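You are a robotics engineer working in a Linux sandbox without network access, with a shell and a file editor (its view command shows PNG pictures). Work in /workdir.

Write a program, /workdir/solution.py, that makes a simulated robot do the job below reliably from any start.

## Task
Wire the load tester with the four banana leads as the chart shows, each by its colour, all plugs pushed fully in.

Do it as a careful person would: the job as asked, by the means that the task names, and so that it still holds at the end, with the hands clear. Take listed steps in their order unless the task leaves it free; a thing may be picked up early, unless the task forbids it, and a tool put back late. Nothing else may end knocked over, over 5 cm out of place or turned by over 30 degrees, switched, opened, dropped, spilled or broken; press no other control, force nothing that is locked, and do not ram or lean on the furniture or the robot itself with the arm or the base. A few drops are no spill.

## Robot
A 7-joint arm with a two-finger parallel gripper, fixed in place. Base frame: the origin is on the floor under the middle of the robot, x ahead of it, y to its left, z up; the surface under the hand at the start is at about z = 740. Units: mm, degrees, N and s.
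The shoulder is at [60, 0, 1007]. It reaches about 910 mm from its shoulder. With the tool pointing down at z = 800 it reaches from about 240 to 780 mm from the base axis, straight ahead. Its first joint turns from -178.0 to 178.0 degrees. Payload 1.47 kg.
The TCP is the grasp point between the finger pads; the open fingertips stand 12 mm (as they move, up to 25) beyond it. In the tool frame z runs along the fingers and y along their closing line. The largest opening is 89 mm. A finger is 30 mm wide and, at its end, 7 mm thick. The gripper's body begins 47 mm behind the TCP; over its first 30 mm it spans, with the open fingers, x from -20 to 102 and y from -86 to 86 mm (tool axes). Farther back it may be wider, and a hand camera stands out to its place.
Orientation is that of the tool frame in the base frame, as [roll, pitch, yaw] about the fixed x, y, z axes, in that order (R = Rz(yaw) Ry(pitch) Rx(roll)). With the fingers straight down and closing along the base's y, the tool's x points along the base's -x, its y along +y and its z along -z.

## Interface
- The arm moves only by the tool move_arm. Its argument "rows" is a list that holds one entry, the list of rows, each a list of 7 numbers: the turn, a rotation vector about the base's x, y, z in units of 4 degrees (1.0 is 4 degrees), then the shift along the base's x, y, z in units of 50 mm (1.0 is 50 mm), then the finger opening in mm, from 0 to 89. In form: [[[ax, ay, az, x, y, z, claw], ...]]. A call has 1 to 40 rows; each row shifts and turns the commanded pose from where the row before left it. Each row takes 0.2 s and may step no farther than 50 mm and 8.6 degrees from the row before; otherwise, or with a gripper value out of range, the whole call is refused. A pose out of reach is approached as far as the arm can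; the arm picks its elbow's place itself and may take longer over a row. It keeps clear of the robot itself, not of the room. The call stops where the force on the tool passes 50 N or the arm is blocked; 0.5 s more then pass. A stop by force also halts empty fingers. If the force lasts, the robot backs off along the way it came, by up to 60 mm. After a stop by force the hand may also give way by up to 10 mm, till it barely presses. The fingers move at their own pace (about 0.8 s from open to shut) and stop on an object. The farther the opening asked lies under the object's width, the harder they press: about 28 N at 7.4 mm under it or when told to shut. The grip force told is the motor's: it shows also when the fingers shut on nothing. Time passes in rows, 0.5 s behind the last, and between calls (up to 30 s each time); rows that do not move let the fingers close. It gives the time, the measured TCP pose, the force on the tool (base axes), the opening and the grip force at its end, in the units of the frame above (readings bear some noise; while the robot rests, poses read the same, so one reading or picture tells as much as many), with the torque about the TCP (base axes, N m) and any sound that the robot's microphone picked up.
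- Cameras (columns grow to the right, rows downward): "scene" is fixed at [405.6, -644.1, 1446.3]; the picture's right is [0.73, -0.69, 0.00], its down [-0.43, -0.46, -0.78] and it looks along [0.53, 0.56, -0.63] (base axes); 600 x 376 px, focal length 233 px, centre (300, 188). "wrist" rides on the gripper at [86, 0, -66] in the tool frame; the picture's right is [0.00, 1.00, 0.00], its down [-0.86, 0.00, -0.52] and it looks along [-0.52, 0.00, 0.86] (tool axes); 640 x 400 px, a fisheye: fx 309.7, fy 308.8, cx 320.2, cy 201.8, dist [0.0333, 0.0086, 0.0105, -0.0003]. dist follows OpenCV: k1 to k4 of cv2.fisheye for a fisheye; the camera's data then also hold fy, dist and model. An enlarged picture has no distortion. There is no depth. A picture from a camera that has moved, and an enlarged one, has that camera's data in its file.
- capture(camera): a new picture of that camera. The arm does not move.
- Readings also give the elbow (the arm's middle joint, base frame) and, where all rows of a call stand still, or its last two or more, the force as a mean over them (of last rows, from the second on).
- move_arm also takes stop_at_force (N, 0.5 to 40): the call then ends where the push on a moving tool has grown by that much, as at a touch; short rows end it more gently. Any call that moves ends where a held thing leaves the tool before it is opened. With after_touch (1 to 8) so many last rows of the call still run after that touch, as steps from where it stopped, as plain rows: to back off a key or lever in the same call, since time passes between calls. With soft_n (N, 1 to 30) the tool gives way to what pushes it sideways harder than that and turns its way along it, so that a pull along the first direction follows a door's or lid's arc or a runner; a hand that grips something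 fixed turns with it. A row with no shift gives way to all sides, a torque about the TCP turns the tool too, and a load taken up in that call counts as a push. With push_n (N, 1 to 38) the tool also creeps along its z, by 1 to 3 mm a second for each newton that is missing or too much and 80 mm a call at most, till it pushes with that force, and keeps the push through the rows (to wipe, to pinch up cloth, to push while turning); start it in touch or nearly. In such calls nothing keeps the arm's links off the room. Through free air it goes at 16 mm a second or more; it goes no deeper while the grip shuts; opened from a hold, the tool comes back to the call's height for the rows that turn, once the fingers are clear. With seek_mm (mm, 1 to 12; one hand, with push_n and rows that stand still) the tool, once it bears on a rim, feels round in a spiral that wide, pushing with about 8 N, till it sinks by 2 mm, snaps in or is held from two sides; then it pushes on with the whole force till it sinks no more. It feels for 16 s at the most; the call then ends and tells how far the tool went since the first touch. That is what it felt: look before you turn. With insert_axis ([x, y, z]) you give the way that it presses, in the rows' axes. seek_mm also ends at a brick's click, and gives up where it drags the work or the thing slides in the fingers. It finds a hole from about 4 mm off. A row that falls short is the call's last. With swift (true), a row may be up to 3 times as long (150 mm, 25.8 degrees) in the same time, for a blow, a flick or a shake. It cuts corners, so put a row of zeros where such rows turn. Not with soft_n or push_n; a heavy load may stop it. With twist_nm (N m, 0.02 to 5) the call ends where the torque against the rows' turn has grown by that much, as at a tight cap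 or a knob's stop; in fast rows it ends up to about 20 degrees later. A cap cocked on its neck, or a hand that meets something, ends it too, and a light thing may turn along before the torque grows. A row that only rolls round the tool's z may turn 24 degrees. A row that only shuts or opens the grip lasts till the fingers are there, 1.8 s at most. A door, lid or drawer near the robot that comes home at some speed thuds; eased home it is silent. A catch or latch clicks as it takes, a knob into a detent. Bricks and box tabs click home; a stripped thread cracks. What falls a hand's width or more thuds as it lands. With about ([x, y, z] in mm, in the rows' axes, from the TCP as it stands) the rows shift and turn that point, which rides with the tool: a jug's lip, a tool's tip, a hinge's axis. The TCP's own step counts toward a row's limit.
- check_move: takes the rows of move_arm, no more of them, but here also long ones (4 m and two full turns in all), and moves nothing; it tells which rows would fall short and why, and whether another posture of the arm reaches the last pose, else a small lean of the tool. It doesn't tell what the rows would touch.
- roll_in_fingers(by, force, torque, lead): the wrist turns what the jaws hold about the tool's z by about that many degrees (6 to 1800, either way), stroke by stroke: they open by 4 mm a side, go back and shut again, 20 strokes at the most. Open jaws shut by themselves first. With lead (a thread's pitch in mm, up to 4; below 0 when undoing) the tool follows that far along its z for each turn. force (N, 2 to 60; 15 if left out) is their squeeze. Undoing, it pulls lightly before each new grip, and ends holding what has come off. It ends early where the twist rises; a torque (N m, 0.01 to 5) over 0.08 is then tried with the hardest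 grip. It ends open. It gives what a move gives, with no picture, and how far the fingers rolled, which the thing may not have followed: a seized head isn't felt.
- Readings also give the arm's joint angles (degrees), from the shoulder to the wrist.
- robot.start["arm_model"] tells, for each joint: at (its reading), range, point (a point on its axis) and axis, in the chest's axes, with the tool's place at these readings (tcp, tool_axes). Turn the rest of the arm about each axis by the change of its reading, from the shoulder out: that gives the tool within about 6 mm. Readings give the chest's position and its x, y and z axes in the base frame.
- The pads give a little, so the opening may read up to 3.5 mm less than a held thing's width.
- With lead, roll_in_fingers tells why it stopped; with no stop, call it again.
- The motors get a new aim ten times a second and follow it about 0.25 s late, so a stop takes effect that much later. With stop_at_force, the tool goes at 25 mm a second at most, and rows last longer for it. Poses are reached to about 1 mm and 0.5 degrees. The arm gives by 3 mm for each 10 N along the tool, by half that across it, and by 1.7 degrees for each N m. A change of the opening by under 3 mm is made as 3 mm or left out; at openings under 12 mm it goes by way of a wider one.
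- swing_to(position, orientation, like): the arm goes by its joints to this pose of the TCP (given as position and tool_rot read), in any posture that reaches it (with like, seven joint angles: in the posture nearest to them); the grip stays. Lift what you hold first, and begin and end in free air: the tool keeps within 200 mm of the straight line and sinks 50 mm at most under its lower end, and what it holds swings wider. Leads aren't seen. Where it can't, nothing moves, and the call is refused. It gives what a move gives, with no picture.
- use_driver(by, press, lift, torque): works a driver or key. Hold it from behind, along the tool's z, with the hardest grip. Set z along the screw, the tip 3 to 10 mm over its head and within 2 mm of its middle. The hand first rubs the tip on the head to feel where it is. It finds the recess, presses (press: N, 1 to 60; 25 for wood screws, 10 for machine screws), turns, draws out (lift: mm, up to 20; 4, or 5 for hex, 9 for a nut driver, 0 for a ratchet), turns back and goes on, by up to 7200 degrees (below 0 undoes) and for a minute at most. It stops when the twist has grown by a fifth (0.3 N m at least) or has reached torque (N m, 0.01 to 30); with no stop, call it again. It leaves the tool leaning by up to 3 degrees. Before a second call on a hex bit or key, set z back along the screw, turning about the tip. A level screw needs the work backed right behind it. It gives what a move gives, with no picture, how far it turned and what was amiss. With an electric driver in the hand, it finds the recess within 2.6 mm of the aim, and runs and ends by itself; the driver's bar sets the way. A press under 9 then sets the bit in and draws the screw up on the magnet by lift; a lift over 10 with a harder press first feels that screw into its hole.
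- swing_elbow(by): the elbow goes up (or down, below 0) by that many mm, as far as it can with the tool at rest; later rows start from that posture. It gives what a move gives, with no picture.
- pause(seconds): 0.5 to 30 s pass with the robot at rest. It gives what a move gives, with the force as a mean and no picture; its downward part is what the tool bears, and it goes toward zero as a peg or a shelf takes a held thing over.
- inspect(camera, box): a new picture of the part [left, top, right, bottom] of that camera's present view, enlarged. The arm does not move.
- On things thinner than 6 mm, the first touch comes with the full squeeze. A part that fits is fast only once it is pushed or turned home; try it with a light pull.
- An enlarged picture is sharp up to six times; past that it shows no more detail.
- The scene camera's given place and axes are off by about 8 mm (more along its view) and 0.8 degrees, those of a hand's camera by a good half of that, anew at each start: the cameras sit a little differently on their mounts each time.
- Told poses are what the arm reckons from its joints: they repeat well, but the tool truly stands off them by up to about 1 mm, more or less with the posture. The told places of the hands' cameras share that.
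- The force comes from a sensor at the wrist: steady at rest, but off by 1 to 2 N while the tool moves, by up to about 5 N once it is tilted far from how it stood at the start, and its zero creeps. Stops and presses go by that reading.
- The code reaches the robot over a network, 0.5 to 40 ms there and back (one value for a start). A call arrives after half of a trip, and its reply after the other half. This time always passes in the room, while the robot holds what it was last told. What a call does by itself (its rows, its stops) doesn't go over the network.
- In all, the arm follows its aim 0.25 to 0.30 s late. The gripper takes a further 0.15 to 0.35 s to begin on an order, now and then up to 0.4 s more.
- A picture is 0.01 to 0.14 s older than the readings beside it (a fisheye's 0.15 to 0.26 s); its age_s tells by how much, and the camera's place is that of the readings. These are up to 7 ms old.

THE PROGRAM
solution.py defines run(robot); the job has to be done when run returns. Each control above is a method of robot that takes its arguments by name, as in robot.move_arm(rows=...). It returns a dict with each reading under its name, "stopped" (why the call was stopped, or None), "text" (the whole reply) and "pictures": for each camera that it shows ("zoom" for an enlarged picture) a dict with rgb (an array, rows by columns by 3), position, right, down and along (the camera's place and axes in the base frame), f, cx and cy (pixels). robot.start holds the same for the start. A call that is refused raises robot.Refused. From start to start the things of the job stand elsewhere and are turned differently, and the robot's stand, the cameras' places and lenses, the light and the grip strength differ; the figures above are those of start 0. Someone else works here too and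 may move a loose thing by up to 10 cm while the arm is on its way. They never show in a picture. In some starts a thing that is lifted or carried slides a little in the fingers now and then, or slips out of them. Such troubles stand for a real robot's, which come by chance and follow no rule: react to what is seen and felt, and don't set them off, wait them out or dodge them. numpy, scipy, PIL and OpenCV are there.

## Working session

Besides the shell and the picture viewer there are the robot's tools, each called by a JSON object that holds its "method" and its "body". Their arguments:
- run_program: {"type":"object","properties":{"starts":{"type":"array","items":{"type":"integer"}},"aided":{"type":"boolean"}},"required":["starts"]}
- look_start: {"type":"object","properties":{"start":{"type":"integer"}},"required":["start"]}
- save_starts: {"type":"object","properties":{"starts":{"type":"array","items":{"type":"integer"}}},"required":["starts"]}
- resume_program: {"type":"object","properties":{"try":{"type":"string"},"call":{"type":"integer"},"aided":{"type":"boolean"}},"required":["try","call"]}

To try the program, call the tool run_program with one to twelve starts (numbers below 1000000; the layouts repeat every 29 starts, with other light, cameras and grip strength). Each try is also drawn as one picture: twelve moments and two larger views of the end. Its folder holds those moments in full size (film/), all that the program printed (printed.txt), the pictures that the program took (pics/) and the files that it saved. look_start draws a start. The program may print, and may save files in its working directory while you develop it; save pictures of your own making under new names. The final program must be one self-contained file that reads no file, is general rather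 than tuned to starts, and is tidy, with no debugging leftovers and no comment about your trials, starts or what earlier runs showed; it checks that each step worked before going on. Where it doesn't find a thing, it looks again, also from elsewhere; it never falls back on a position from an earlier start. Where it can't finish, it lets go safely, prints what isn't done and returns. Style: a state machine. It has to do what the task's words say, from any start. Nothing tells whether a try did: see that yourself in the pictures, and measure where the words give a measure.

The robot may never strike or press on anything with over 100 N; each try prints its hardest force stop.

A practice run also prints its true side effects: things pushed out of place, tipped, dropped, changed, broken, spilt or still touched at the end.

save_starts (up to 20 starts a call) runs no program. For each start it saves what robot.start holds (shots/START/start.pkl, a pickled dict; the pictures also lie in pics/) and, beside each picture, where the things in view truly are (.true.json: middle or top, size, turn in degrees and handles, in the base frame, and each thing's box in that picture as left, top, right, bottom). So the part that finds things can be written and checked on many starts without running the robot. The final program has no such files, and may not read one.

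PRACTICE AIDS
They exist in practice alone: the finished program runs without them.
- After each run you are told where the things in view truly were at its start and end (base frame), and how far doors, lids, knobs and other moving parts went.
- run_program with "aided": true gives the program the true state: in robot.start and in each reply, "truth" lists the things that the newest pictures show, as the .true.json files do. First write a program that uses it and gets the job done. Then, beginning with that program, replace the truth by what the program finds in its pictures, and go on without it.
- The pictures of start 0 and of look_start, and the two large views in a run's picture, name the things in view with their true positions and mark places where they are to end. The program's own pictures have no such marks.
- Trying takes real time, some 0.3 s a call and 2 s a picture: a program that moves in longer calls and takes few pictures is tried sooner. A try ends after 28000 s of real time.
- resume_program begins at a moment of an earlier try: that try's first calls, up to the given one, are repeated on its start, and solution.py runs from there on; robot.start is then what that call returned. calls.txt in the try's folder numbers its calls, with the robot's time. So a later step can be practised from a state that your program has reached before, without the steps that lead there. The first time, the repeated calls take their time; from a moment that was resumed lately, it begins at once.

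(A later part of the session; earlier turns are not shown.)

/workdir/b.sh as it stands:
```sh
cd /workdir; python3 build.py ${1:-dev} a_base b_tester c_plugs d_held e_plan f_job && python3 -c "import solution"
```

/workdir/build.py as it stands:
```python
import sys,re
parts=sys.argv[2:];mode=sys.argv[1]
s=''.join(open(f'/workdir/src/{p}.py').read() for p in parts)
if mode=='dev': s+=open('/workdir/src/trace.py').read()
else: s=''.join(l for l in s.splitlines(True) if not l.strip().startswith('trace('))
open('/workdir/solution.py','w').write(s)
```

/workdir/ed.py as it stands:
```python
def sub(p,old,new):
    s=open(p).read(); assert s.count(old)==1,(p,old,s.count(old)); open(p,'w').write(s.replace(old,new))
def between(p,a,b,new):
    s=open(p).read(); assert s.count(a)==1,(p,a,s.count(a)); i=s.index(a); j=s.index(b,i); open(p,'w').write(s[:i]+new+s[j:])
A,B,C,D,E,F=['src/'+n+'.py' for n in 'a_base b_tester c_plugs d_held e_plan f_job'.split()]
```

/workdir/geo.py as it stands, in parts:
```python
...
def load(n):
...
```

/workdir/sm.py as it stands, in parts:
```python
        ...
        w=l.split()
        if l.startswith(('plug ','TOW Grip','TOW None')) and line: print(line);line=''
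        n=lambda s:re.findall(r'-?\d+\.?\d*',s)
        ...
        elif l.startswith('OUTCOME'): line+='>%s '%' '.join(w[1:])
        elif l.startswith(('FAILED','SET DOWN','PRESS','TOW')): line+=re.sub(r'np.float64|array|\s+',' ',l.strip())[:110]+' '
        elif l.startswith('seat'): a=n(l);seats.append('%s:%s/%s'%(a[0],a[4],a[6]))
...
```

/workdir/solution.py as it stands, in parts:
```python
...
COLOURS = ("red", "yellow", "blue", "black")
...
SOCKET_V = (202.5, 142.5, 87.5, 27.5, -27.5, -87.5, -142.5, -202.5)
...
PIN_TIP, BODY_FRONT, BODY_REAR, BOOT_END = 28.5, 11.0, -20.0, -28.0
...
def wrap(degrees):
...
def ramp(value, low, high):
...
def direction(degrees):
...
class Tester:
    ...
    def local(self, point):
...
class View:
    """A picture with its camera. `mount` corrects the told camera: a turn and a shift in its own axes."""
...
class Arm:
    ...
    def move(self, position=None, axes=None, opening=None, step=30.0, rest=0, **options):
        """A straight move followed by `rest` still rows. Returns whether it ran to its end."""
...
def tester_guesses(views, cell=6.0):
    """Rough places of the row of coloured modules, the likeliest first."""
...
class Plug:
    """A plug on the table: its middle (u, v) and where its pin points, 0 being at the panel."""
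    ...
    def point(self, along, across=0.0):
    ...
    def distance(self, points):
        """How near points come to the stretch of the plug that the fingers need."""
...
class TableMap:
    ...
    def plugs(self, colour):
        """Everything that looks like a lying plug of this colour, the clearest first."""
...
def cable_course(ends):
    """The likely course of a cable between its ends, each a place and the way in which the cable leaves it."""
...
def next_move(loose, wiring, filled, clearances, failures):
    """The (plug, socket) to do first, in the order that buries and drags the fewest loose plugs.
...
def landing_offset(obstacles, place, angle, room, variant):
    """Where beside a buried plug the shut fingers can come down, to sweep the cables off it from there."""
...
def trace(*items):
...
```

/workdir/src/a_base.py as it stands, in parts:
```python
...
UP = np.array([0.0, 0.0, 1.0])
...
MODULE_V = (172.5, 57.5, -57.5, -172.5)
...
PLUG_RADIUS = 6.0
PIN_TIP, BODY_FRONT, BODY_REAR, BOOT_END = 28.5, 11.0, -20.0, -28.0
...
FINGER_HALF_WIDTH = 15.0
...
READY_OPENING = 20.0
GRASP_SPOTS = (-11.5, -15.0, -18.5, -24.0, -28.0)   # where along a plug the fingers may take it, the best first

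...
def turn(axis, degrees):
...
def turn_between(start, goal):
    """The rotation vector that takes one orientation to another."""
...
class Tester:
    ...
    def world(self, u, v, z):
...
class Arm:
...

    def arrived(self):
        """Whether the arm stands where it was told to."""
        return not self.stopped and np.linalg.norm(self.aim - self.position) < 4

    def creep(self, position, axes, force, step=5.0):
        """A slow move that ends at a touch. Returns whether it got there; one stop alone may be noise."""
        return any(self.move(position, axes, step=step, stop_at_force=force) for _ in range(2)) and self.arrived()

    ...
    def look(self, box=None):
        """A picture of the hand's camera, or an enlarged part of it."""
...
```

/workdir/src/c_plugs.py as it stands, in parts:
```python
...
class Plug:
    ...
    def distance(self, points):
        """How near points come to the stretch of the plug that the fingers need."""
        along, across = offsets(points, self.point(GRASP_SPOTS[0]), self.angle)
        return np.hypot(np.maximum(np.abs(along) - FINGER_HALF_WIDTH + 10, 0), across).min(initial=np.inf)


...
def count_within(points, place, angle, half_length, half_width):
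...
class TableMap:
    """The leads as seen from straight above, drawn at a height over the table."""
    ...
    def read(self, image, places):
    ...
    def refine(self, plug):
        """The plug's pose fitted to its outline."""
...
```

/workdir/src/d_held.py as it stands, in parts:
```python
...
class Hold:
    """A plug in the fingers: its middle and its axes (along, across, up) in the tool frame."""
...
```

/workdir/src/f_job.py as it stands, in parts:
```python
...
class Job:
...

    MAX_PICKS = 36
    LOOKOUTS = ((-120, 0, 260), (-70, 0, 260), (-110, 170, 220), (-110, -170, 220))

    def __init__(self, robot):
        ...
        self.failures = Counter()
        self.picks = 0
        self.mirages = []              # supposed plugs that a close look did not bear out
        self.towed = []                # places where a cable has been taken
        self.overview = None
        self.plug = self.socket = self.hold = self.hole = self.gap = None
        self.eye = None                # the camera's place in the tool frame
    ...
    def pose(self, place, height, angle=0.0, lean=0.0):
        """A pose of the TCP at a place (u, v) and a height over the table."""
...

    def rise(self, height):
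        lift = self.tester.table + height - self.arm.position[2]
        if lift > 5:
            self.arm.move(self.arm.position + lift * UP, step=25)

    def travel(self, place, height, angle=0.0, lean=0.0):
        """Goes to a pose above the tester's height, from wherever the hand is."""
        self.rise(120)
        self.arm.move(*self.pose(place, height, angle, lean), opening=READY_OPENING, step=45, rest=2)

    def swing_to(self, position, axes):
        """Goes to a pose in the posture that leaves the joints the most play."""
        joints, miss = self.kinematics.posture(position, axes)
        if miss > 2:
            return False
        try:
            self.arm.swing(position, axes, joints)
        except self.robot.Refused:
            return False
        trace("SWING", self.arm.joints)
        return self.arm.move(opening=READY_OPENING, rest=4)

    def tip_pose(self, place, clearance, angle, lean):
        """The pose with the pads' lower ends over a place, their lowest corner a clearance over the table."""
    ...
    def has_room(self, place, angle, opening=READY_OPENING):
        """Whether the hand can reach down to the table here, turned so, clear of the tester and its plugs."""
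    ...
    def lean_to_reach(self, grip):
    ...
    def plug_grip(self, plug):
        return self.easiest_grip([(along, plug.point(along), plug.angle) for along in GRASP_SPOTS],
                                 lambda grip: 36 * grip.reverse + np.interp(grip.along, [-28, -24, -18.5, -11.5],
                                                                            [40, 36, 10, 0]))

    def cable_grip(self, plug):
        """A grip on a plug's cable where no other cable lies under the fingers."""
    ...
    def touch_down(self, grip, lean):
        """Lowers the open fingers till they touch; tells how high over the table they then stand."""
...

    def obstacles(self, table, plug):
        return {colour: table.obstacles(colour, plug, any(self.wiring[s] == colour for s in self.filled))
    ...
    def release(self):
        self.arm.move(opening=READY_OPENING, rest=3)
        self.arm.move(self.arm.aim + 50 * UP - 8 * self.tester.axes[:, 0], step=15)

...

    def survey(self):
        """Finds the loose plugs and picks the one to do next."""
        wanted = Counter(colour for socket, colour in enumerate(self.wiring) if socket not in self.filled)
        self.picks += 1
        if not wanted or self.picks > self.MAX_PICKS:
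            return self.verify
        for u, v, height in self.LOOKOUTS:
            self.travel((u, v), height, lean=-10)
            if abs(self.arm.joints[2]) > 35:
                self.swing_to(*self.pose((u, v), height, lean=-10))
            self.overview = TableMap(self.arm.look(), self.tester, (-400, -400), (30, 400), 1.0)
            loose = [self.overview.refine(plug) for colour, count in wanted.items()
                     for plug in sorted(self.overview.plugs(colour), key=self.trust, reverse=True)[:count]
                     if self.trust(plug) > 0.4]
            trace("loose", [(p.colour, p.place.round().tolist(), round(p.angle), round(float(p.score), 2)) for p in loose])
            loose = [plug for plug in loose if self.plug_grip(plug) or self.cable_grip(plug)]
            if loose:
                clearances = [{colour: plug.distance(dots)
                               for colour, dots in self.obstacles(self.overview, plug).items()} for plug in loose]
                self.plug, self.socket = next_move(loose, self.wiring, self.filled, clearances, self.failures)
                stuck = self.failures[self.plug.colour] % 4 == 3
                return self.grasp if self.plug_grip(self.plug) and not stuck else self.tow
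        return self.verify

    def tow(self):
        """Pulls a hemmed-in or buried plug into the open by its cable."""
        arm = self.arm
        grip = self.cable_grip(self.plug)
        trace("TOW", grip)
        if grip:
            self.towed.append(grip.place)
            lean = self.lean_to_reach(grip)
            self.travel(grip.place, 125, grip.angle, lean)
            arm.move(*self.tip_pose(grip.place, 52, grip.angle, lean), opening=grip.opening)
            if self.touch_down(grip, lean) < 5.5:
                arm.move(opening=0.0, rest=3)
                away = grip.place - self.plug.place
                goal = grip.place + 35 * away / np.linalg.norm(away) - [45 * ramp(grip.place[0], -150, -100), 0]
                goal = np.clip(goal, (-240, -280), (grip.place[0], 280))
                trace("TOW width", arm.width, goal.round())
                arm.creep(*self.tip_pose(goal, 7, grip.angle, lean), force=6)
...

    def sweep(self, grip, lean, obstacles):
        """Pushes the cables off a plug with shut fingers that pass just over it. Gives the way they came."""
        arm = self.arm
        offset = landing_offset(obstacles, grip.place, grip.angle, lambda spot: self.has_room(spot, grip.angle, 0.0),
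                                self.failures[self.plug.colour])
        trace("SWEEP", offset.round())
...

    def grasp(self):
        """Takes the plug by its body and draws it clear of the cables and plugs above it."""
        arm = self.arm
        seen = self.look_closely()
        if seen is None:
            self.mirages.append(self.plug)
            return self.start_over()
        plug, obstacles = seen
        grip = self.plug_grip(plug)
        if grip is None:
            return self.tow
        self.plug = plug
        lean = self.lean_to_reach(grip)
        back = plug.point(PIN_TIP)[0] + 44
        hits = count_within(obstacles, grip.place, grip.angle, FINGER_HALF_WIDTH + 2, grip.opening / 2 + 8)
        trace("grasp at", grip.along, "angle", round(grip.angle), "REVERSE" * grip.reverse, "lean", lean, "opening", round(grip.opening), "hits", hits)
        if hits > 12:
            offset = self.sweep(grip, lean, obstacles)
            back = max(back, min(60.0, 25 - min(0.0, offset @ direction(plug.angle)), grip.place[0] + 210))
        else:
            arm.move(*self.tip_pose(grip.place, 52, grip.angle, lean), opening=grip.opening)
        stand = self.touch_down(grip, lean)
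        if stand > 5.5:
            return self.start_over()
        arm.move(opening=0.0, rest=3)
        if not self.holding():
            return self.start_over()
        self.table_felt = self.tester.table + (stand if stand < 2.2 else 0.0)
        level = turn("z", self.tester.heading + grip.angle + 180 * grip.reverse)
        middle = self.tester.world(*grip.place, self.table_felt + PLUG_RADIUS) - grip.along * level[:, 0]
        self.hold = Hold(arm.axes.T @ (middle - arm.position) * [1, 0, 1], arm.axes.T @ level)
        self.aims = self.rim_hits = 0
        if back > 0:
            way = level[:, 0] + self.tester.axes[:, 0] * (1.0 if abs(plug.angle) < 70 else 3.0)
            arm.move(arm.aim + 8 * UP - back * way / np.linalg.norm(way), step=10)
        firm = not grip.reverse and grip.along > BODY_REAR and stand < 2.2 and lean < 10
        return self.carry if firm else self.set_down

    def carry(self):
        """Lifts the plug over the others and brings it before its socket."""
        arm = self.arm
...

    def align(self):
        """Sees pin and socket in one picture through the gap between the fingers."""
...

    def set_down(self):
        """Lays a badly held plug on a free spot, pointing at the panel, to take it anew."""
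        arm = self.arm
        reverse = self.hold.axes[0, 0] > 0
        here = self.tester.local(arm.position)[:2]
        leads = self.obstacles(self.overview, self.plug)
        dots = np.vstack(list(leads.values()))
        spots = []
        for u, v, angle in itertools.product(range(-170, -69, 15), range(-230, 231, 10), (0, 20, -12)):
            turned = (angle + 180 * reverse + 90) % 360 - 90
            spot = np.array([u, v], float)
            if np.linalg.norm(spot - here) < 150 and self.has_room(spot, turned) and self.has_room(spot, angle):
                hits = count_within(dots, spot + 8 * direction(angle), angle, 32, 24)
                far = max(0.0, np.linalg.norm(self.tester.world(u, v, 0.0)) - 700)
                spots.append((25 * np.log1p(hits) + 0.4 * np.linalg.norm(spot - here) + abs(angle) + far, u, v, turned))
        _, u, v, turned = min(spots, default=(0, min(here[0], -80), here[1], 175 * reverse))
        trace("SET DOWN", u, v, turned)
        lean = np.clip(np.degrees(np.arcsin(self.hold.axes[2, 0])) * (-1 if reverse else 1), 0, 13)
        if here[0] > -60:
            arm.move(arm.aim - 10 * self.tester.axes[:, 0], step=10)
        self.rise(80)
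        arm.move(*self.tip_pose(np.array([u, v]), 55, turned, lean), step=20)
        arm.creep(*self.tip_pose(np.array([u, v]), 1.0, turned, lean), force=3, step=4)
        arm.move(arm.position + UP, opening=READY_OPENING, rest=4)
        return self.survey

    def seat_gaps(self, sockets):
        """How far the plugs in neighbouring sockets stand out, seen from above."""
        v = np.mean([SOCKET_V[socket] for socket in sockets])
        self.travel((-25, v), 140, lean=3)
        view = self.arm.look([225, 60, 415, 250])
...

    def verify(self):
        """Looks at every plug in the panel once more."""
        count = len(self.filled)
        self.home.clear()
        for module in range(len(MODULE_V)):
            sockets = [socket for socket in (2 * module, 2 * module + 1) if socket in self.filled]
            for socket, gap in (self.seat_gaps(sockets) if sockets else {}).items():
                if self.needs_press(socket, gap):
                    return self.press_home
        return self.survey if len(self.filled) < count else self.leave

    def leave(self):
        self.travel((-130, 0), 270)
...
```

```bash
cd /workdir && cat > lay.py <<'E'
import json,glob,pickle,os,numpy as np
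from solution import *
def layout(s):
    fn='shots/%d/lay.pkl'%s
    if os.path.exists(fn): return pickle.load(open(fn,'rb'))
    T={}
    for f in glob.glob('shots/%d/pics/*.true.json'%s):
        for t in json.load(open(f))['things']: T[t['name'],tuple(t['centre'])]=t
    P=pickle.load(open('shots/%d/start.pkl'%s,'rb'))['pictures']
    t=next(iter(tester_guesses([View(P['scene'],on_hand=False),View(P['wrist'])])))
    out=[]
    for (n,c),x in T.items():
        if n.endswith('banana plug'):
            col=n.split()[0];p=t.local(np.array(c))[:2];a=x['yaw']+90-t.heading
            mid=[t.local(np.array(cc))[:2] for (nn,cc) in T if nn==col+' banana lead']
            if mid and (p-mid[0])@direction(a)<0: a+=180
            out.append((col,p,wrap(a)))
    pickle.dump((t.heading,out),open(fn,'wb'));return t.heading,out
if __name__=='__main__':
    for s in range(19):
        h,L=layout(s);print(s,round(h),' '.join('%s(%.0f,%.0f,%.0f)'%(c[:3],*p,a) for c,p,a in sorted(L,key=lambda x:-x[1][1])))
E
python3 lay.py
```

```text
0 44 blu(-96,216,14) blu(-84,165,14) red(-44,87,-4) red(-48,35,-4) bla(-54,-21,8) bla(-48,-72,8) yel(-41,-146,3) yel(-38,-198,3)
1 44 blu(-100,206,24) blu(-79,158,24) red(-102,60,17) red(-86,11,17) bla(-70,-60,9) bla(-62,-111,9) yel(-50,-188,5) yel(-46,-241,5)
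2 92 blu(-115,190,-29) blu(-141,145,-29) red(-40,119,-6) red(-46,68,-6) bla(-67,-8,-1) bla(-68,-60,-1) yel(-52,-203,2) yel(-50,-254,2)
3 44 blu(-63,193,23) blu(-36,147,18) red(-47,43,-10) red(-58,0,-13) bla(-33,-42,-16) bla(-47,-92,-16) yel(-48,-150,-12) yel(-59,-202,-12)
4 0 blu(-52,220,32) blu(-49,180,6) red(-78,56,-21) red(-102,11,-26) bla(-49,-57,7) bla(-42,-109,7) yel(-55,-179,-8) yel(-62,-230,-8)
5 0 blu(-93,177,21) blu(-96,122,13) red(-55,64,-17) red(-73,16,-7) bla(-78,-80,-2) bla(-80,-132,-2) yel(-101,-172,12) yel(-90,-223,12)
6 44 blu(-40,219,-5) blu(-44,168,-5) red(-60,89,12) red(-49,37,12) bla(-27,-5,5) bla(-23,-57,5) yel(-96,-113,-19) yel(-117,-157,-26)
7 44 blu(-131,196,14) blu(-119,146,14) red(-75,82,2) red(-74,30,2) bla(-52,-42,-5) bla(-56,-94,-5) yel(-120,-159,-20) yel(-139,-208,-20)
8 44 blu(-190,166,28) blu(-165,121,28) red(-71,111,-6) red(-76,59,-6) bla(-77,-61,1) bla(-77,-114,1) yel(-90,-151,-4)
9 44 blu(-172,155,4) red(-80,112,2) blu(-169,98,0) red(-63,58,1) bla(-67,-9,5) bla(-63,-60,5) yel(-64,-145,-17) yel(-79,-194,-17)
10 44 blu(-91,173,-17) blu(-108,123,-17) red(-104,58,-30) red(-130,13,-30) bla(-114,-56,0) bla(-86,-64,13) yel(-96,-144,-26) yel(-127,-194,-19)
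11 44 blu(-123,201,28) blu(-100,155,28) red(-33,55,7) red(-26,4,7) bla(-69,-43,-9) bla(-77,-94,-9) yel(-68,-193,13) yel(-56,-244,13)
12 44 blu(-79,232,-15) blu(-92,182,-15) red(-92,66,-12) red(-111,26,-8) bla(-103,-29,-25) bla(-122,-79,-25) yel(-107,-126,12) yel(-96,-177,12)
13 44 blu(-101,231,19) blu(-84,181,18) red(-85,67,-18) red(-89,18,-22) bla(-99,-60,-1) bla(-100,-112,-1) yel(-66,-208,3) yel(-63,-260,3)
14 44 blu(-67,184,-7) blu(-73,132,-7) red(-118,60,4) red(-115,9,4) bla(-89,-64,2) bla(-86,-117,2) yel(-113,-162,6)
15 44 blu(-57,225,-9) blu(-65,173,-9) red(-71,105,-27) red(-95,58,-27) bla(-98,-38,22) bla(-78,-87,22) yel(-38,-202,-7) yel(-44,-253,-7)
16 44 blu(-42,202,22) blu(-22,154,22) red(-58,45,8) red(-51,-7,8) bla(-25,-61,8) bla(-18,-112,8) yel(-49,-208,25) yel(-27,-255,25)
17 0 blu(-51,185,-2) blu(-53,133,-2) red(-55,61,16) red(-45,10,15) bla(-109,-67,25) bla(-96,-115,-8) yel(-82,-143,26) yel(-59,-190,26)
18 44 blu(-69,212,27) blu(-43,166,23) red(-30,115,-1) red(-41,65,-1) bla(-90,-16,-18) bla(-106,-65,-18) yel(-49,-179,7) yel(-43,-231,7)
```

```bash
cd /workdir && rm -rf src_v2 && cp -r src src_v2 && cat > e1.py <<'E'
from ed import *
between(E,'def next_move(','def landing_offset(','''def next_move(loose, wiring, filled, clearances, failures):
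    """The (plug, socket) to do first, in the order that buries and drags the fewest loose plugs. Leads are done one
    by one, as a lead with one end seated springs its other end toward the panel.
    `clearances` gives for each plug how near each lead now lies to it."""
    def socket_end(socket):
        return np.array([BOOT_END - BODY_FRONT, SOCKET_V[socket]]), direction(180)

    def seated(colour, moves):
        return [socket for socket in filled if wiring[socket] == colour] + [socket for _, socket in moves]

    def lying(colour, moves):
        return [plug for i, plug in enumerate(loose) if plug.colour == colour and i not in dict(moves)]

    @lru_cache(None)
    def burial(i, colour, moves):
        if not moves:
            return ramp(clearances[i][colour], 30, 14)
        cable = cable_course([socket_end(socket) for socket in seated(colour, moves)]
                             + [(plug.point(BOOT_END), -direction(plug.angle)) for plug in lying(colour, moves)])
        if colour == loose[i].colour:
            return 1.5 * ramp(loose[i].distance(cable[:60]), 42, 20)
        return ramp(loose[i].distance(cable), 36, 14)

    @lru_cache(None)
    def effort(i, socket, own_moves):
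        plug, place = loose[i], socket_end(socket)[0]
        drag = sum(1.5 * ramp(np.linalg.norm(other.place - place), 180, 330)
                   for other in lying(plug.colour, own_moves) if other is not plug)
        twist = sum(0.4 for k, s in own_moves if (plug.place[1] - loose[k].place[1]) * (s - socket) < 0)
        return drag + twist + 0.3 * (np.linalg.norm(plug.place - place) / 300) ** 2

    @lru_cache(None)
    def best(moves):
        done = {colour: frozenset(move for move in moves if wiring[move[1]] == colour) for colour in COLOURS}
        begun = {colour for colour in COLOURS if seated(colour, done[colour]) and lying(colour, done[colour])}
        options = []
        for (i, plug), socket in itertools.product(enumerate(loose), range(len(wiring))):
            if wiring[socket] == plug.colour and i not in dict(moves) and socket not in seated(plug.colour, moves):
                hemming = (2.0 * ramp(plug.place[0], -100, -50) if plug.colour in begun
                           else 0.5 * ramp(plug.place[0], -80, -40))
                cost = ((1 + hemming) * sum(burial(i, *lead) for lead in done.items())
                        + effort(i, socket, done[plug.colour]) + 1.5 * len(begun - {plug.colour})
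                        + (0.0 if moves else 0.4 * failures[plug.colour]))
                later, order = best(moves | {(i, socket)})
                options.append((cost + later, [(i, socket)] + order))
        return min(options, default=(0.0, []))

    cost, order = best(frozenset())
    trace("plan", round(cost, 2), [(loose[i].colour, int(loose[i].place[1]), s) for i, s in order])
    return loose[order[0][0]], order[0][1]


''')
E
python3 e1.py && sh b.sh && cat > t14.py <<'E'
from lay import *
import solution,time
W=['black','red','red','yellow','black','blue','blue','yellow']
for s in range(19):
    h,L=layout(s);P=[Plug(c,p+[-8,8],a,1) for c,p,a in L]
    solution.trace=lambda *a:print(s,a[1],' '.join('%s%d>%d'%(c[:3],v,k) for c,v,k in a[2]))
    t=time.time();next_move(P,W,set(),[{c:99 for c in COLOURS} for p in P],Counter())
print(time.time()-t)
E
python3 t14.py
```

```text
0 3.97 red94>1 red43>2 yel-189>7 yel-137>3 blu224>5 blu173>6 bla-64>0 bla-13>4
1 4.96 bla-51>4 bla-102>0 blu214>5 blu166>6 red67>1 red18>2 yel-232>3 yel-180>7
2 3.01 blu198>5 blu153>6 bla-51>0 bla0>4 red127>1 red75>2 yel-195>7 yel-246>3
3 5.16 bla-34>4 bla-84>0 blu200>5 blu155>6 red51>1 red8>2 yel-142>3 yel-193>7
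4 5.33 red64>1 red19>2 yel-222>3 yel-171>7 blu228>5 blu188>6 bla-101>0 bla-49>4
5 3.4 bla-124>4 bla-72>0 blu185>5 blu130>6 red72>1 red24>2 yel-215>7 yel-164>3
6 3.54 red96>1 red45>2 yel-148>7 yel-104>3 blu227>5 blu175>6 bla3>0 bla-48>4
7 4.49 red90>1 red37>2 yel-200>7 yel-151>3 bla-33>4 bla-85>0 blu204>5 blu154>6
8 3.14 bla-53>4 bla-105>0 yel-142>7 blu174>5 blu128>6 red119>1 red67>2
9 3.05 yel-186>7 yel-137>3 blu163>5 blu106>6 red120>1 red65>2 bla0>0 bla-52>4
10 3.62 yel-185>7 yel-135>3 blu181>5 blu131>6 red65>1 red20>2 bla-47>0 bla-56>4
11 4.16 bla-34>4 bla-85>0 blu208>5 blu162>6 red63>1 red12>2 yel-235>3 yel-184>7
12 3.76 red73>1 red34>2 bla-21>4 bla-70>0 yel-169>7 yel-118>3 blu240>5 blu190>6
13 4.23 blu238>5 blu188>6 red75>1 red26>2 yel-200>7 yel-251>3 bla-52>4 bla-104>0
14 2.97 yel-153>7 blu192>5 blu139>6 red68>1 red16>2 bla-56>4 bla-108>0
15 4.75 red112>1 red66>2 blu232>5 blu180>6 bla-30>4 bla-78>0 yel-193>7 yel-245>3
16 5.14 blu210>5 blu161>6 red52>1 red1>2 bla-104>0 bla-52>4 yel-200>7 yel-247>3
17 4.5 bla-59>4 bla-107>0 blu193>5 blu141>6 red69>1 red18>2 yel-135>3 yel-182>7
18 3.78 blu220>5 blu174>6 red123>1 red73>2 bla-56>0 bla-7>4 yel-171>3 yel-223>7
0.14471817016601562
```

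```bash
cd /workdir && cat > e2.py <<'E'
from ed import *
sub(A,'GRASP_SPOTS = (-11.5, -15.0, -18.5, -24.0, -28.0)   # where along a plug the fingers may take it, the best first',
 'GRASP_SPOTS = {-11.5: 0, -15.0: 5, -18.5: 10, -24.0: 36, -28.0: 40, -34.0: 55}   # along a plug: how awkward\nBEST_SPOT = -11.5')
sub(C,'self.point(GRASP_SPOTS[0])','self.point(BEST_SPOT)')
sub(F,'''                                 lambda grip: 36 * grip.reverse + np.interp(grip.along, [-28, -24, -18.5, -11.5],
                                                                            [40, 36, 10, 0]))''',
'''                                 lambda grip: 36 * grip.reverse + GRASP_SPOTS[grip.along])''')
between(F,'    def rise(self, height):','    def swing_to(','''    def rise(self, height):
        """Goes straight up by feel. A cable that rides up on the fingers is slackened toward the panel."""
        arm = self.arm
        for _ in range(6):
            lift = self.tester.table + height - arm.position[2]
            if lift < 5 or arm.move(arm.position + lift * UP, step=5, stop_at_force=4):
                return
            trace("HOOKED")
            slack = np.clip(-60 - self.tester.local(arm.position)[0], 0, 25)
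            arm.move(arm.position + slack * self.tester.axes[:, 0], step=5, stop_at_force=6)

    def travel(self, place, height, angle=0.0, lean=0.0):
        """Goes to a pose above the tester's height, from wherever the hand is."""
        arm = self.arm
        self.rise(120)
        for _ in range(2):
            arm.move(*self.pose(place, height, angle, lean), opening=READY_OPENING, step=45, rest=2)
            if arm.stopped or arm.on_aim():
                return
            trace("RESYNC")
            arm.aim, arm.aim_axes = arm.position, arm.axes

''')
sub(A,'''    def arrived(self):
        """Whether the arm stands where it was told to."""
        return not self.stopped and np.linalg.norm(self.aim - self.position) < 4
''','''    def on_aim(self):
        """Whether the arm stands where it was told to."""
        return (np.linalg.norm(self.aim - self.position) < 4
                and np.linalg.norm(turn_between(self.axes, self.aim_axes)) < 2.5)
''')
sub(A,'for _ in range(2)) and self.arrived()','for _ in range(2)) and self.on_aim()')
between(F,'    def survey(self):','    def sweep(self','''    def survey(self):
        """Finds the loose plugs and picks the one to do next."""
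        wanted = Counter(colour for socket, colour in enumerate(self.wiring) if socket not in self.filled)
        self.picks += 1
        if not wanted or self.picks > self.MAX_PICKS:
            return self.verify
        self.home.clear()
        for u, v, height in self.LOOKOUTS:
            self.travel((u, v), height, lean=-10)
            if abs(self.arm.joints[2]) > 35:
                self.swing_to(*self.pose((u, v), height, lean=-10))
            self.overview = TableMap(self.arm.look(), self.tester, (-400, -400), (30, 400), 1.0)
            loose = [self.overview.refine(plug) for colour, count in wanted.items()
                     for plug in sorted(self.overview.plugs(colour), key=self.trust, reverse=True)[:count]
                     if self.trust(plug) > 0.4]
            trace("loose", [(p.colour, p.place.round().tolist(), round(p.angle), round(float(p.score), 2)) for p in loose])
            loose = [plug for plug in loose if self.plug_grip(plug) or self.cable_grip(plug)]
            if loose:
                clearances = [{colour: plug.distance(dots)
                               for colour, dots in self.obstacles(self.overview, plug).items()} for plug in loose]
                self.plug, self.socket = next_move(loose, self.wiring, self.filled, clearances, self.failures)
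                for plug in sorted(loose, key=lambda plug: plug.place[0]):
                    if self.in_the_way(plug, self.wiring[self.socket]):
                        self.plug, self.socket = plug, None
                        break
                return self.look_closely
        return self.verify

    def look_closely(self):
        """Confirms and measures the chosen plug from near by, with the cables around it."""
        grip = self.plug_grip(self.plug)
        angle, lean = (grip.angle, self.lean_to_reach(grip) - 5) if grip else (0.0, 0.0)
        self.travel(self.plug.point(-5) + (15 - 2 * lean) * direction(angle), 125, angle, lean)
        place = self.plug.place
        table = TableMap(self.arm.look([190, 20, 450, 280]), self.tester, place - 75, place + 75, 0.5)
        near = [plug for plug in table.plugs(self.plug.colour)
                if np.linalg.norm(plug.place - place) < 25 and plug.score > 0.58]
        if not near:
            self.mirages.append(self.plug)
            return self.start_over()
        self.plug = table.refine(min(near, key=lambda plug: np.linalg.norm(plug.place - place)))
        trace("plug", self.plug.colour, self.plug.place.round(1), round(self.plug.angle, 1), round(self.plug.score, 2))
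        self.cables = np.vstack(list(self.obstacles(table, self.plug).values()))
        stuck = self.failures[self.plug.colour] % 4 == 3
        return self.grasp if self.plug_grip(self.plug) and not stuck else self.tow

    def tow(self):
        """Pulls a hemmed-in or buried plug into the open by its cable."""
        arm = self.arm
        grip = self.cable_grip(self.plug)
        trace("TOW", grip)
        if grip:
            self.towed.append(grip.place)
            lean = self.lean_to_reach(grip)
            self.travel(grip.place, 125, grip.angle, lean)
            arm.move(*self.tip_pose(grip.place, 52, grip.angle, lean), opening=grip.opening)
            if self.touch_down(grip, lean) < 5.5:
                arm.move(opening=0.0, rest=3)
                away = grip.place - self.plug.place
                goal = grip.place + 35 * away / np.linalg.norm(away) - [45 * ramp(grip.place[0], -150, -100), 0]
                goal = np.clip(goal, (-240, -280), (grip.place[0], 280))
                trace("TOW width", arm.width, goal.round())
                self.drag(self.tip_pose(goal, 7, grip.angle, lean)[0])
        return self.start_over()

''')
sub(F,'''    def sweep(self, grip, lean, obstacles):''','''    def sweep(self, grip, lean):''')
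sub(F,'''        offset = landing_offset(obstacles, grip.place, grip.angle, lambda spot: self.has_room(spot, grip.angle, 0.0),
                                self.failures[self.plug.colour])''','''        offset = landing_offset(self.cables, grip.place, grip.angle,
                                lambda spot: self.has_room(spot, grip.angle, 0.0), self.failures[self.plug.colour])''')
between(F,'    def grasp(self):','    def align(self):','''    def grasp(self):
        """Takes the plug by its body and draws it clear of the cables and plugs above it."""
        arm, plug = self.arm, self.plug
        grip = self.plug_grip(plug)
        lean = self.lean_to_reach(grip)
        back = plug.point(PIN_TIP)[0] + 44
        hits = count_within(self.cables, grip.place, grip.angle, FINGER_HALF_WIDTH + 2, grip.opening / 2 + 8)
        trace("grasp at", grip.along, "angle", round(grip.angle), "REVERSE" * grip.reverse, "lean", lean, "opening", round(grip.opening), "hits", hits)
        if hits > 12:
            offset = self.sweep(grip, lean)
            back = max(back, min(60.0, 25 - min(0.0, offset @ direction(plug.angle)), grip.place[0] + 210))
        else:
            arm.move(*self.tip_pose(grip.place, 52, grip.angle, lean), opening=grip.opening)
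        stand = self.touch_down(grip, lean)
        if stand > 5.5:
            return self.start_over()
        arm.move(opening=0.0, rest=3)
        if not (self.holding() or grip.along < BOOT_END and 6 < arm.width < 12):
            return self.start_over()
        self.table_felt = self.tester.table + (stand if stand < 2.2 else 0.0)
        level = turn("z", self.tester.heading + grip.angle + 180 * grip.reverse)
        middle = self.tester.world(*grip.place, self.table_felt + PLUG_RADIUS) - grip.along * level[:, 0]
        self.hold = Hold(arm.axes.T @ (middle - arm.position) * [1, 0, 1], arm.axes.T @ level)
        self.aims = self.rim_hits = 0
        if self.socket is None:
            return self.draw_back
        if back > 0:
            way = level[:, 0] + self.tester.axes[:, 0] * (1.0 if abs(plug.angle) < 70 else 3.0)
            self.drag(arm.aim + 8 * UP - back * way / np.linalg.norm(way))
        firm = not grip.reverse and grip.along > BODY_REAR and stand < 2.2 and lean < 10
        return self.carry if firm else self.set_down

    def draw_back(self):
        """Draws a lead away from the panel before other plugs are seated over it."""
        arm = self.arm
        trace("SET DOWN back")
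        self.drawn_back[self.plug.colour] += 1
        self.drag(arm.aim + UP - (self.plug.place[0] - self.PARKED_U) * self.tester.axes[:, 0])
        arm.move(opening=READY_OPENING, rest=3)
        return self.survey

    def carry(self):
        """Lifts the plug over the others and brings it before its socket."""
        arm = self.arm
        position, axes = self.aim_tip(self.tester.socket(self.socket) - 32 * self.tester.axes[:, 0] + 24 * UP)
        for goal, turned in ((np.r_[arm.aim[:2], position[2]], None), (position, axes)):
            if not (arm.move(goal, turned, step=10, stop_at_force=15) and self.holding()):
                return self.take_anew()
        return self.align

''')
sub(F,'''    def obstacles(self, table, plug):''','''    def drag(self, position):
        """Pulls what is held along the table; if a cable grows taut on the way, eases it again."""
        arm = self.arm
        start = arm.aim
        if not arm.move(position, step=5, stop_at_force=7):
            trace("TAUT")
            way = (start - arm.position) * [1, 1, 0]
            arm.move(arm.position + way * 12 / max(12, np.linalg.norm(way)), step=5, stop_at_force=7)

    def in_the_way(self, plug, colour):
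        """Whether the lead of a colour would hem in a plug of another lead that can still be drawn back."""
        lanes = [SOCKET_V[socket] for socket, wanted in enumerate(self.wiring)
                 if wanted == colour and socket not in self.filled]
        untouched = all(self.wiring[socket] != plug.colour for socket in self.filled)
        return (plug.colour != colour and untouched and plug.place[0] > self.PARKED_U + 28
                and min(abs(plug.place[1] - v) for v in lanes) < 42
                and self.drawn_back[plug.colour] + self.failures[plug.colour] < 3 and self.plug_grip(plug))

    def obstacles(self, table, plug):''')
sub(F,'''    MAX_PICKS = 36
''','''    MAX_PICKS = 40
    PARKED_U = -100.0
''')
sub(F,'''        self.picks = 0
''','''        self.drawn_back = Counter()
        self.picks = 0
''')
sub(F,'''        self.overview = None
''','''        self.overview = self.cables = None
''')
between(F,'    def set_down(self):','    def seat_gaps(','''    def set_down(self):
        """Lays a badly held plug on a free spot, pointing at the panel, to take it anew."""
        arm = self.arm
        reverse = self.hold.axes[0, 0] > 0
        here = self.tester.local(arm.position)[:2]
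        dots = np.vstack(list(self.obstacles(self.overview, self.plug).values()))
        other_end = [SOCKET_V[socket] for socket in self.filled if self.wiring[socket] == self.plug.colour]
        spots = []
        for u, v, angle in itertools.product(range(-170, -84, 15), range(-230, 231, 10), (0, 20, -12)):
            turned = (angle + 180 * reverse + 90) % 360 - 90
            spot = np.array([u, v], float)
            if np.linalg.norm(spot - here) < 150 and self.has_room(spot, turned) and self.has_room(spot, angle):
                hits = count_within(dots, spot + 8 * direction(angle), angle, 32, 24)
                far = max(0.0, np.linalg.norm(self.tester.world(u, v, 0.0)) - 700)
                spring = sum(60 * ramp(abs(v - end), 90, 30) + 200 * ramp(abs(v - end), 260, 320) for end in other_end)
                spots.append((25 * np.log1p(hits) + 0.4 * np.linalg.norm(spot - here) + abs(angle) + far + spring,
                              u, v, turned))
        _, u, v, turned = min(spots, default=(0, min(here[0], -90), here[1], 175 * reverse))
        trace("SET DOWN", u, v, turned)
        lean = np.clip(np.degrees(np.arcsin(self.hold.axes[2, 0])) * (-1 if reverse else 1), 0, 13)
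        if here[0] > -60:
            arm.move(arm.aim - 10 * self.tester.axes[:, 0], step=10)
        self.rise(80)
        arm.move(*self.tip_pose(np.array([u, v]), 55, turned, lean), step=10, stop_at_force=10)
        low = self.tip_pose(np.array([u, v]), 1.0, turned, lean)[0]
        arm.creep(np.r_[arm.aim[:2], low[2]], arm.aim_axes, force=3, step=4)
        arm.move(arm.position + UP, opening=READY_OPENING, rest=4)
        return self.survey

''')
between(F,'    def verify(self):','    def leave(self):','''    def verify(self):
        """Looks once more at every plug that has not been seen home since the hand was last among the leads."""
        count = len(self.filled)
        for module in range(len(MODULE_V)):
            sockets = [socket for socket in (2 * module, 2 * module + 1) if socket in self.filled - self.home]
            for socket, gap in (self.seat_gaps(sockets) if sockets else {}).items():
                if self.needs_press(socket, gap):
                    return self.press_home
        return self.survey if len(self.filled) < count else self.leave

''')
sub(F,'''        self.arm.move(self.arm.aim + 50 * UP - 8 * self.tester.axes[:, 0], step=15)''',
'''        self.arm.move(self.arm.aim + 50 * UP - 8 * self.tester.axes[:, 0], step=5, stop_at_force=8)''')
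E
python3 e2.py && sh b.sh && python3 lint.py; sed -i "s/elif l.startswith(('FAILED','SET DOWN','PRESS','TOW'))/elif l.startswith(('FAILED','SET DOWN','PRESS','TOW','HOOKED','RESYNC','TAUT'))/; s/if l.startswith(('plug ','TOW Grip','TOW None')) and line/if l.startswith('plug ') and line/" sm.py; python3 - <<'E'
s=open('/workdir/sm.py').read()
s=s.replace("        elif l.startswith(('FAILED'","        elif l.startswith('TOW Grip'): a=n(l.replace('float64',''));line+='TOW@%s(%.0f,%.0f) '%(a[0],float(a[1]),float(a[2]))\n        elif l.startswith('   move') and state=='carry' and 'stopped' in l: line+='CARRYSTOP '\n        elif l.startswith('=='): state=w[1]\n        elif l.startswith(('FAILED'",1)
open('/workdir/sm.py','w').write(s)
E
```

```text
long lines: []
```

```bash
cd /workdir && python3 - <<'E'
from ed import *
sub(F,'sorted(loose, key=lambda plug: plug.place[0])','sorted(loose, key=lambda plug: -plug.place[0])')
E
sh b.sh
```

```text
(no output)
```

{"method": "run_program", "body": {"starts": [5,17,16,3]}}

```text
start 5: the program ran to its end; ended at 961 s after 653 calls; force stops 0; side effects: none; picture: runs/019_start5/film.png
truly, at the start (base frame, mm): blue banana lead middle [346.0, -23.0, 744.0]; blue banana plug middle [465.0, 37.0, 746.0], turned 111.0 degrees; blue banana plug middle [462.0, -18.0, 746.0], turned 103.0 degrees; red banana lead middle [377.0, -67.0, 743.0]; red banana plug middle [503.0, -76.0, 746.0], turned 73.0 degrees; red banana plug middle [485.0, -124.0, 746.0], turned 83.0 degrees; black banana lead middle [357.0, -241.0, 743.0]; black banana plug middle [480.0, -220.0, 746.0], turned 88.0 degrees; black banana plug middle [478.0, -272.0, 746.0], turned 88.0 degrees; yellow banana lead middle [343.0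, -363.0, 743.0]; yellow banana plug middle [457.0, -312.0, 746.0], turned 102.0 degrees; yellow banana plug middle [468.0, -363.0, 746.0], turned 102.0 degrees; red scrap tray middle [383.0, -550.0, 755.0], turned -90.0 degrees; orange relay middle [398.0, -685.0, 831.0], turned 90.0 degrees
truly, at the end (base frame, mm): blue banana lead middle [476.0, -210.0, 778.0]; blue banana plug middle [554.0, -249.0, 780.0], turned 90.0 degrees; blue banana plug middle [554.0, -304.0, 780.0], turned -91.0 degrees; red banana lead middle [434.0, -50.0, 760.0]; red banana plug middle [554.0, -20.0, 780.0], turned 90.0 degrees; red banana plug middle [554.0, -75.0, 780.0], turned 90.0 degrees; black banana lead middle [488.0, -93.0, 777.0]; black banana plug middle [554.0, -189.0, 780.0], turned 89.0 degrees; black banana plug middle [554.0, 40.0, 780.0], turned 91.0 degrees; yellow banana lead middle [450.0, -240.0, 759.0]; yellow banana plug middle [554.0, -134.0, 780.0], turned 90.0 degrees; yellow banana plug middle [554.0, -364.0, 780.0], turned 90.0 degrees; wiring chart middle [744.0, -181.0, 873.0], turned -90.0 degrees
All eight plugs are fully in.

start 17: the program ran to its end; ended at 614 s after 433 calls; force stops 0; side effects: none; picture: runs/019_start17/film.png
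truly, at the start (base frame, mm): blue banana lead middle [378.0, -97.0, 743.0]; blue banana plug middle [501.0, -75.0, 746.0], turned 88.0 degrees; blue banana plug middle [499.0, -127.0, 746.0], turned 88.0 degrees; red banana lead middle [384.0, -258.0, 743.0]; red banana plug middle [497.0, -199.0, 746.0], turned 106.0 degrees; red banana plug middle [507.0, -250.0, 746.0], turned 105.0 degrees; black banana lead middle [333.0, -368.0, 744.0]; black banana plug middle [443.0, -327.0, 746.0], turned -65.0 degrees; black banana plug middle [456.0, -375.0, 747.0], turned -98.0 degrees; yellow banana lead middle [372.0, -480.0, 743.0]; yellow banana plug middle [470.0, -403.0, 746.0], turned 116.0 degrees; yellow banana plug middle [493.0, -450.0, 746.0], turned 116.0 degrees; blue capacitor middle [493.0, 145.0, 772.0], turned 90.0 degrees; orange terminal plug middle [435.0, 145.0, 759.0], turned 90.0 degrees; blue capacitor middle [553.0, 145.0, 772.0], turned 90.0 degrees; brass thumb nut middle [338.0, 125.0, 752.0], turned 90.0 degrees
truly, at the end (base frame, mm): blue banana lead middle [463.0, -324.0, 770.0]; blue banana plug middle [554.0, -349.0, 780.0], turned 90.0 degrees; blue banana plug middle [554.0, -404.0, 780.0], turned -91.0 degrees; red banana lead middle [434.0, -141.0, 761.0]; red banana plug middle [554.0, -119.0, 780.0], turned 90.0 degrees; red banana plug middle [554.0, -174.0, 780.0], turned 90.0 degrees; black banana lead middle [473.0, -184.0, 771.0]; black banana plug middle [554.0, -60.0, 780.0], turned -90.0 degrees; black banana plug middle [554.0, -289.0, 780.0], turned -90.0 degrees; yellow banana lead middle [464.0, -314.0, 771.0]; yellow banana plug middle [554.0, -234.0, 780.0], turned 90.0 degrees; yellow banana plug middle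 [554.0, -464.0, 780.0], turned 89.0 degrees; wiring chart middle [743.0, -243.0, 873.0], turned -90.0 degrees
All eight plugs are fully in.

start 16: the program ran to its end; ended at 15 s after 9 calls; force stops 0; side effects: none; picture: runs/019_start16/film.png
truly, at the start (base frame, mm): blue banana lead middle [433.0, 262.0, 743.0]; blue banana plug middle [459.0, 384.0, 746.0], turned 156.0 degrees; blue banana plug middle [507.0, 363.0, 746.0], turned 156.0 degrees; red banana lead middle [502.0, 148.0, 743.0]; red banana plug middle [557.0, 260.0, 746.0], turned 142.0 degrees; red banana plug middle [598.0, 228.0, 746.0], turned 142.0 degrees; black banana lead middle [599.0, 94.0, 743.0]; black banana plug middle [654.0, 207.0, 746.0], turned 142.0 degrees; black banana plug middle [695.0, 175.0, 746.0], turned 142.0 degrees; yellow banana lead middle [720.0, -40.0, 743.0]; yellow banana plug middle [739.0, 84.0, 746.0], turned 159.0 degrees; yellow banana plug middle [788.0, 66.0, 746.0], turned 159.0 degrees; brass thumb nut middle [221.0, 398.0, 752.0], turned 135.0 degrees; orange terminal plug middle [276.0, 481.0, 759.0], turned 135.0 degrees; brass thumb nut middle [179.0, 441.0, 752.0], turned 135.0 degrees; blue capacitor middle [317.0, 522.0, 772.0], turned 135.0 degrees
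truly, at the end (base frame, mm): blue banana lead middle [433.0, 262.0, 743.0]; blue banana plug middle [459.0, 384.0, 746.0], turned 156.0 degrees; blue banana plug middle [507.0, 363.0, 746.0], turned 156.0 degrees; red banana lead middle [502.0, 148.0, 743.0]; red banana plug middle [557.0, 260.0, 746.0], turned 142.0 degrees; red banana plug middle [598.0, 228.0, 746.0], turned 142.0 degrees; black banana lead middle [599.0, 94.0, 743.0]; black banana plug middle [654.0, 207.0, 746.0], turned 142.0 degrees; black banana plug middle [695.0, 175.0, 746.0], turned 142.0 degrees; yellow banana lead middle [720.0, -40.0, 743.0]; yellow banana plug middle [739.0, 84.0, 746.0], turned 159.0 degrees; yellow banana plug middle [788.0, 66.0, 746.0], turned 159.0 degrees; wiring chart middle [793.0, 410.0, 873.0], turned -45.0 degrees
Not done: the chart could not be read.

start 3: the program ran to its end; ended at 904 s after 637 calls; force stops 0; side effects: none; picture: runs/019_start3/film.png
truly, at the start (base frame, mm): blue banana lead middle [334.0, 279.0, 743.0]; blue banana plug middle [355.0, 399.0, 746.0], turned 157.0 degrees; blue banana plug middle [406.0, 385.0, 746.0], turned 152.0 degrees; red banana lead middle [376.0, 220.0, 744.0]; red banana plug middle [470.0, 302.0, 746.0], turned 124.0 degrees; red banana plug middle [492.0, 264.0, 746.0], turned 121.0 degrees; black banana lead middle [444.0, 171.0, 743.0]; black banana plug middle [540.0, 251.0, 746.0], turned 118.0 degrees; black banana plug middle [564.0, 205.0, 746.0], turned 118.0 degrees; yellow banana lead middle [514.0, 76.0, 743.0]; yellow banana plug middle [604.0, 163.0, 746.0], turned 122.0 degrees; yellow banana plug middle [632.0, 118.0, 746.0], turned 122.0 degrees
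truly, at the end (base frame, mm): blue banana lead middle [555.0, 139.0, 772.0]; blue banana plug middle [604.0, 251.0, 780.0], turned 135.0 degrees; blue banana plug middle [642.0, 212.0, 780.0], turned -46.0 degrees; red banana lead middle [395.0, 348.0, 765.0]; red banana plug middle [441.0, 413.0, 780.0], turned 135.0 degrees; red banana plug middle [480.0, 374.0, 780.0], turned -45.0 degrees; black banana lead middle [417.0, 313.0, 771.0]; black banana plug middle [561.0, 293.0, 780.0], turned 135.0 degrees; black banana plug middle [398.0, 456.0, 780.0], turned 135.0 degrees; yellow banana lead middle [581.0, 59.0, 752.0]; yellow banana plug middle [557.0, 163.0, 746.0], turned 157.0 degrees; yellow banana plug middle [685.0, 170.0, 780.0], turned 134.0 degrees; wiring chart middle [640.0, 483.0, 873.0], turned -45.0 degrees
Not done: the yellow plug for socket 4 from the left is not plugged in.
```

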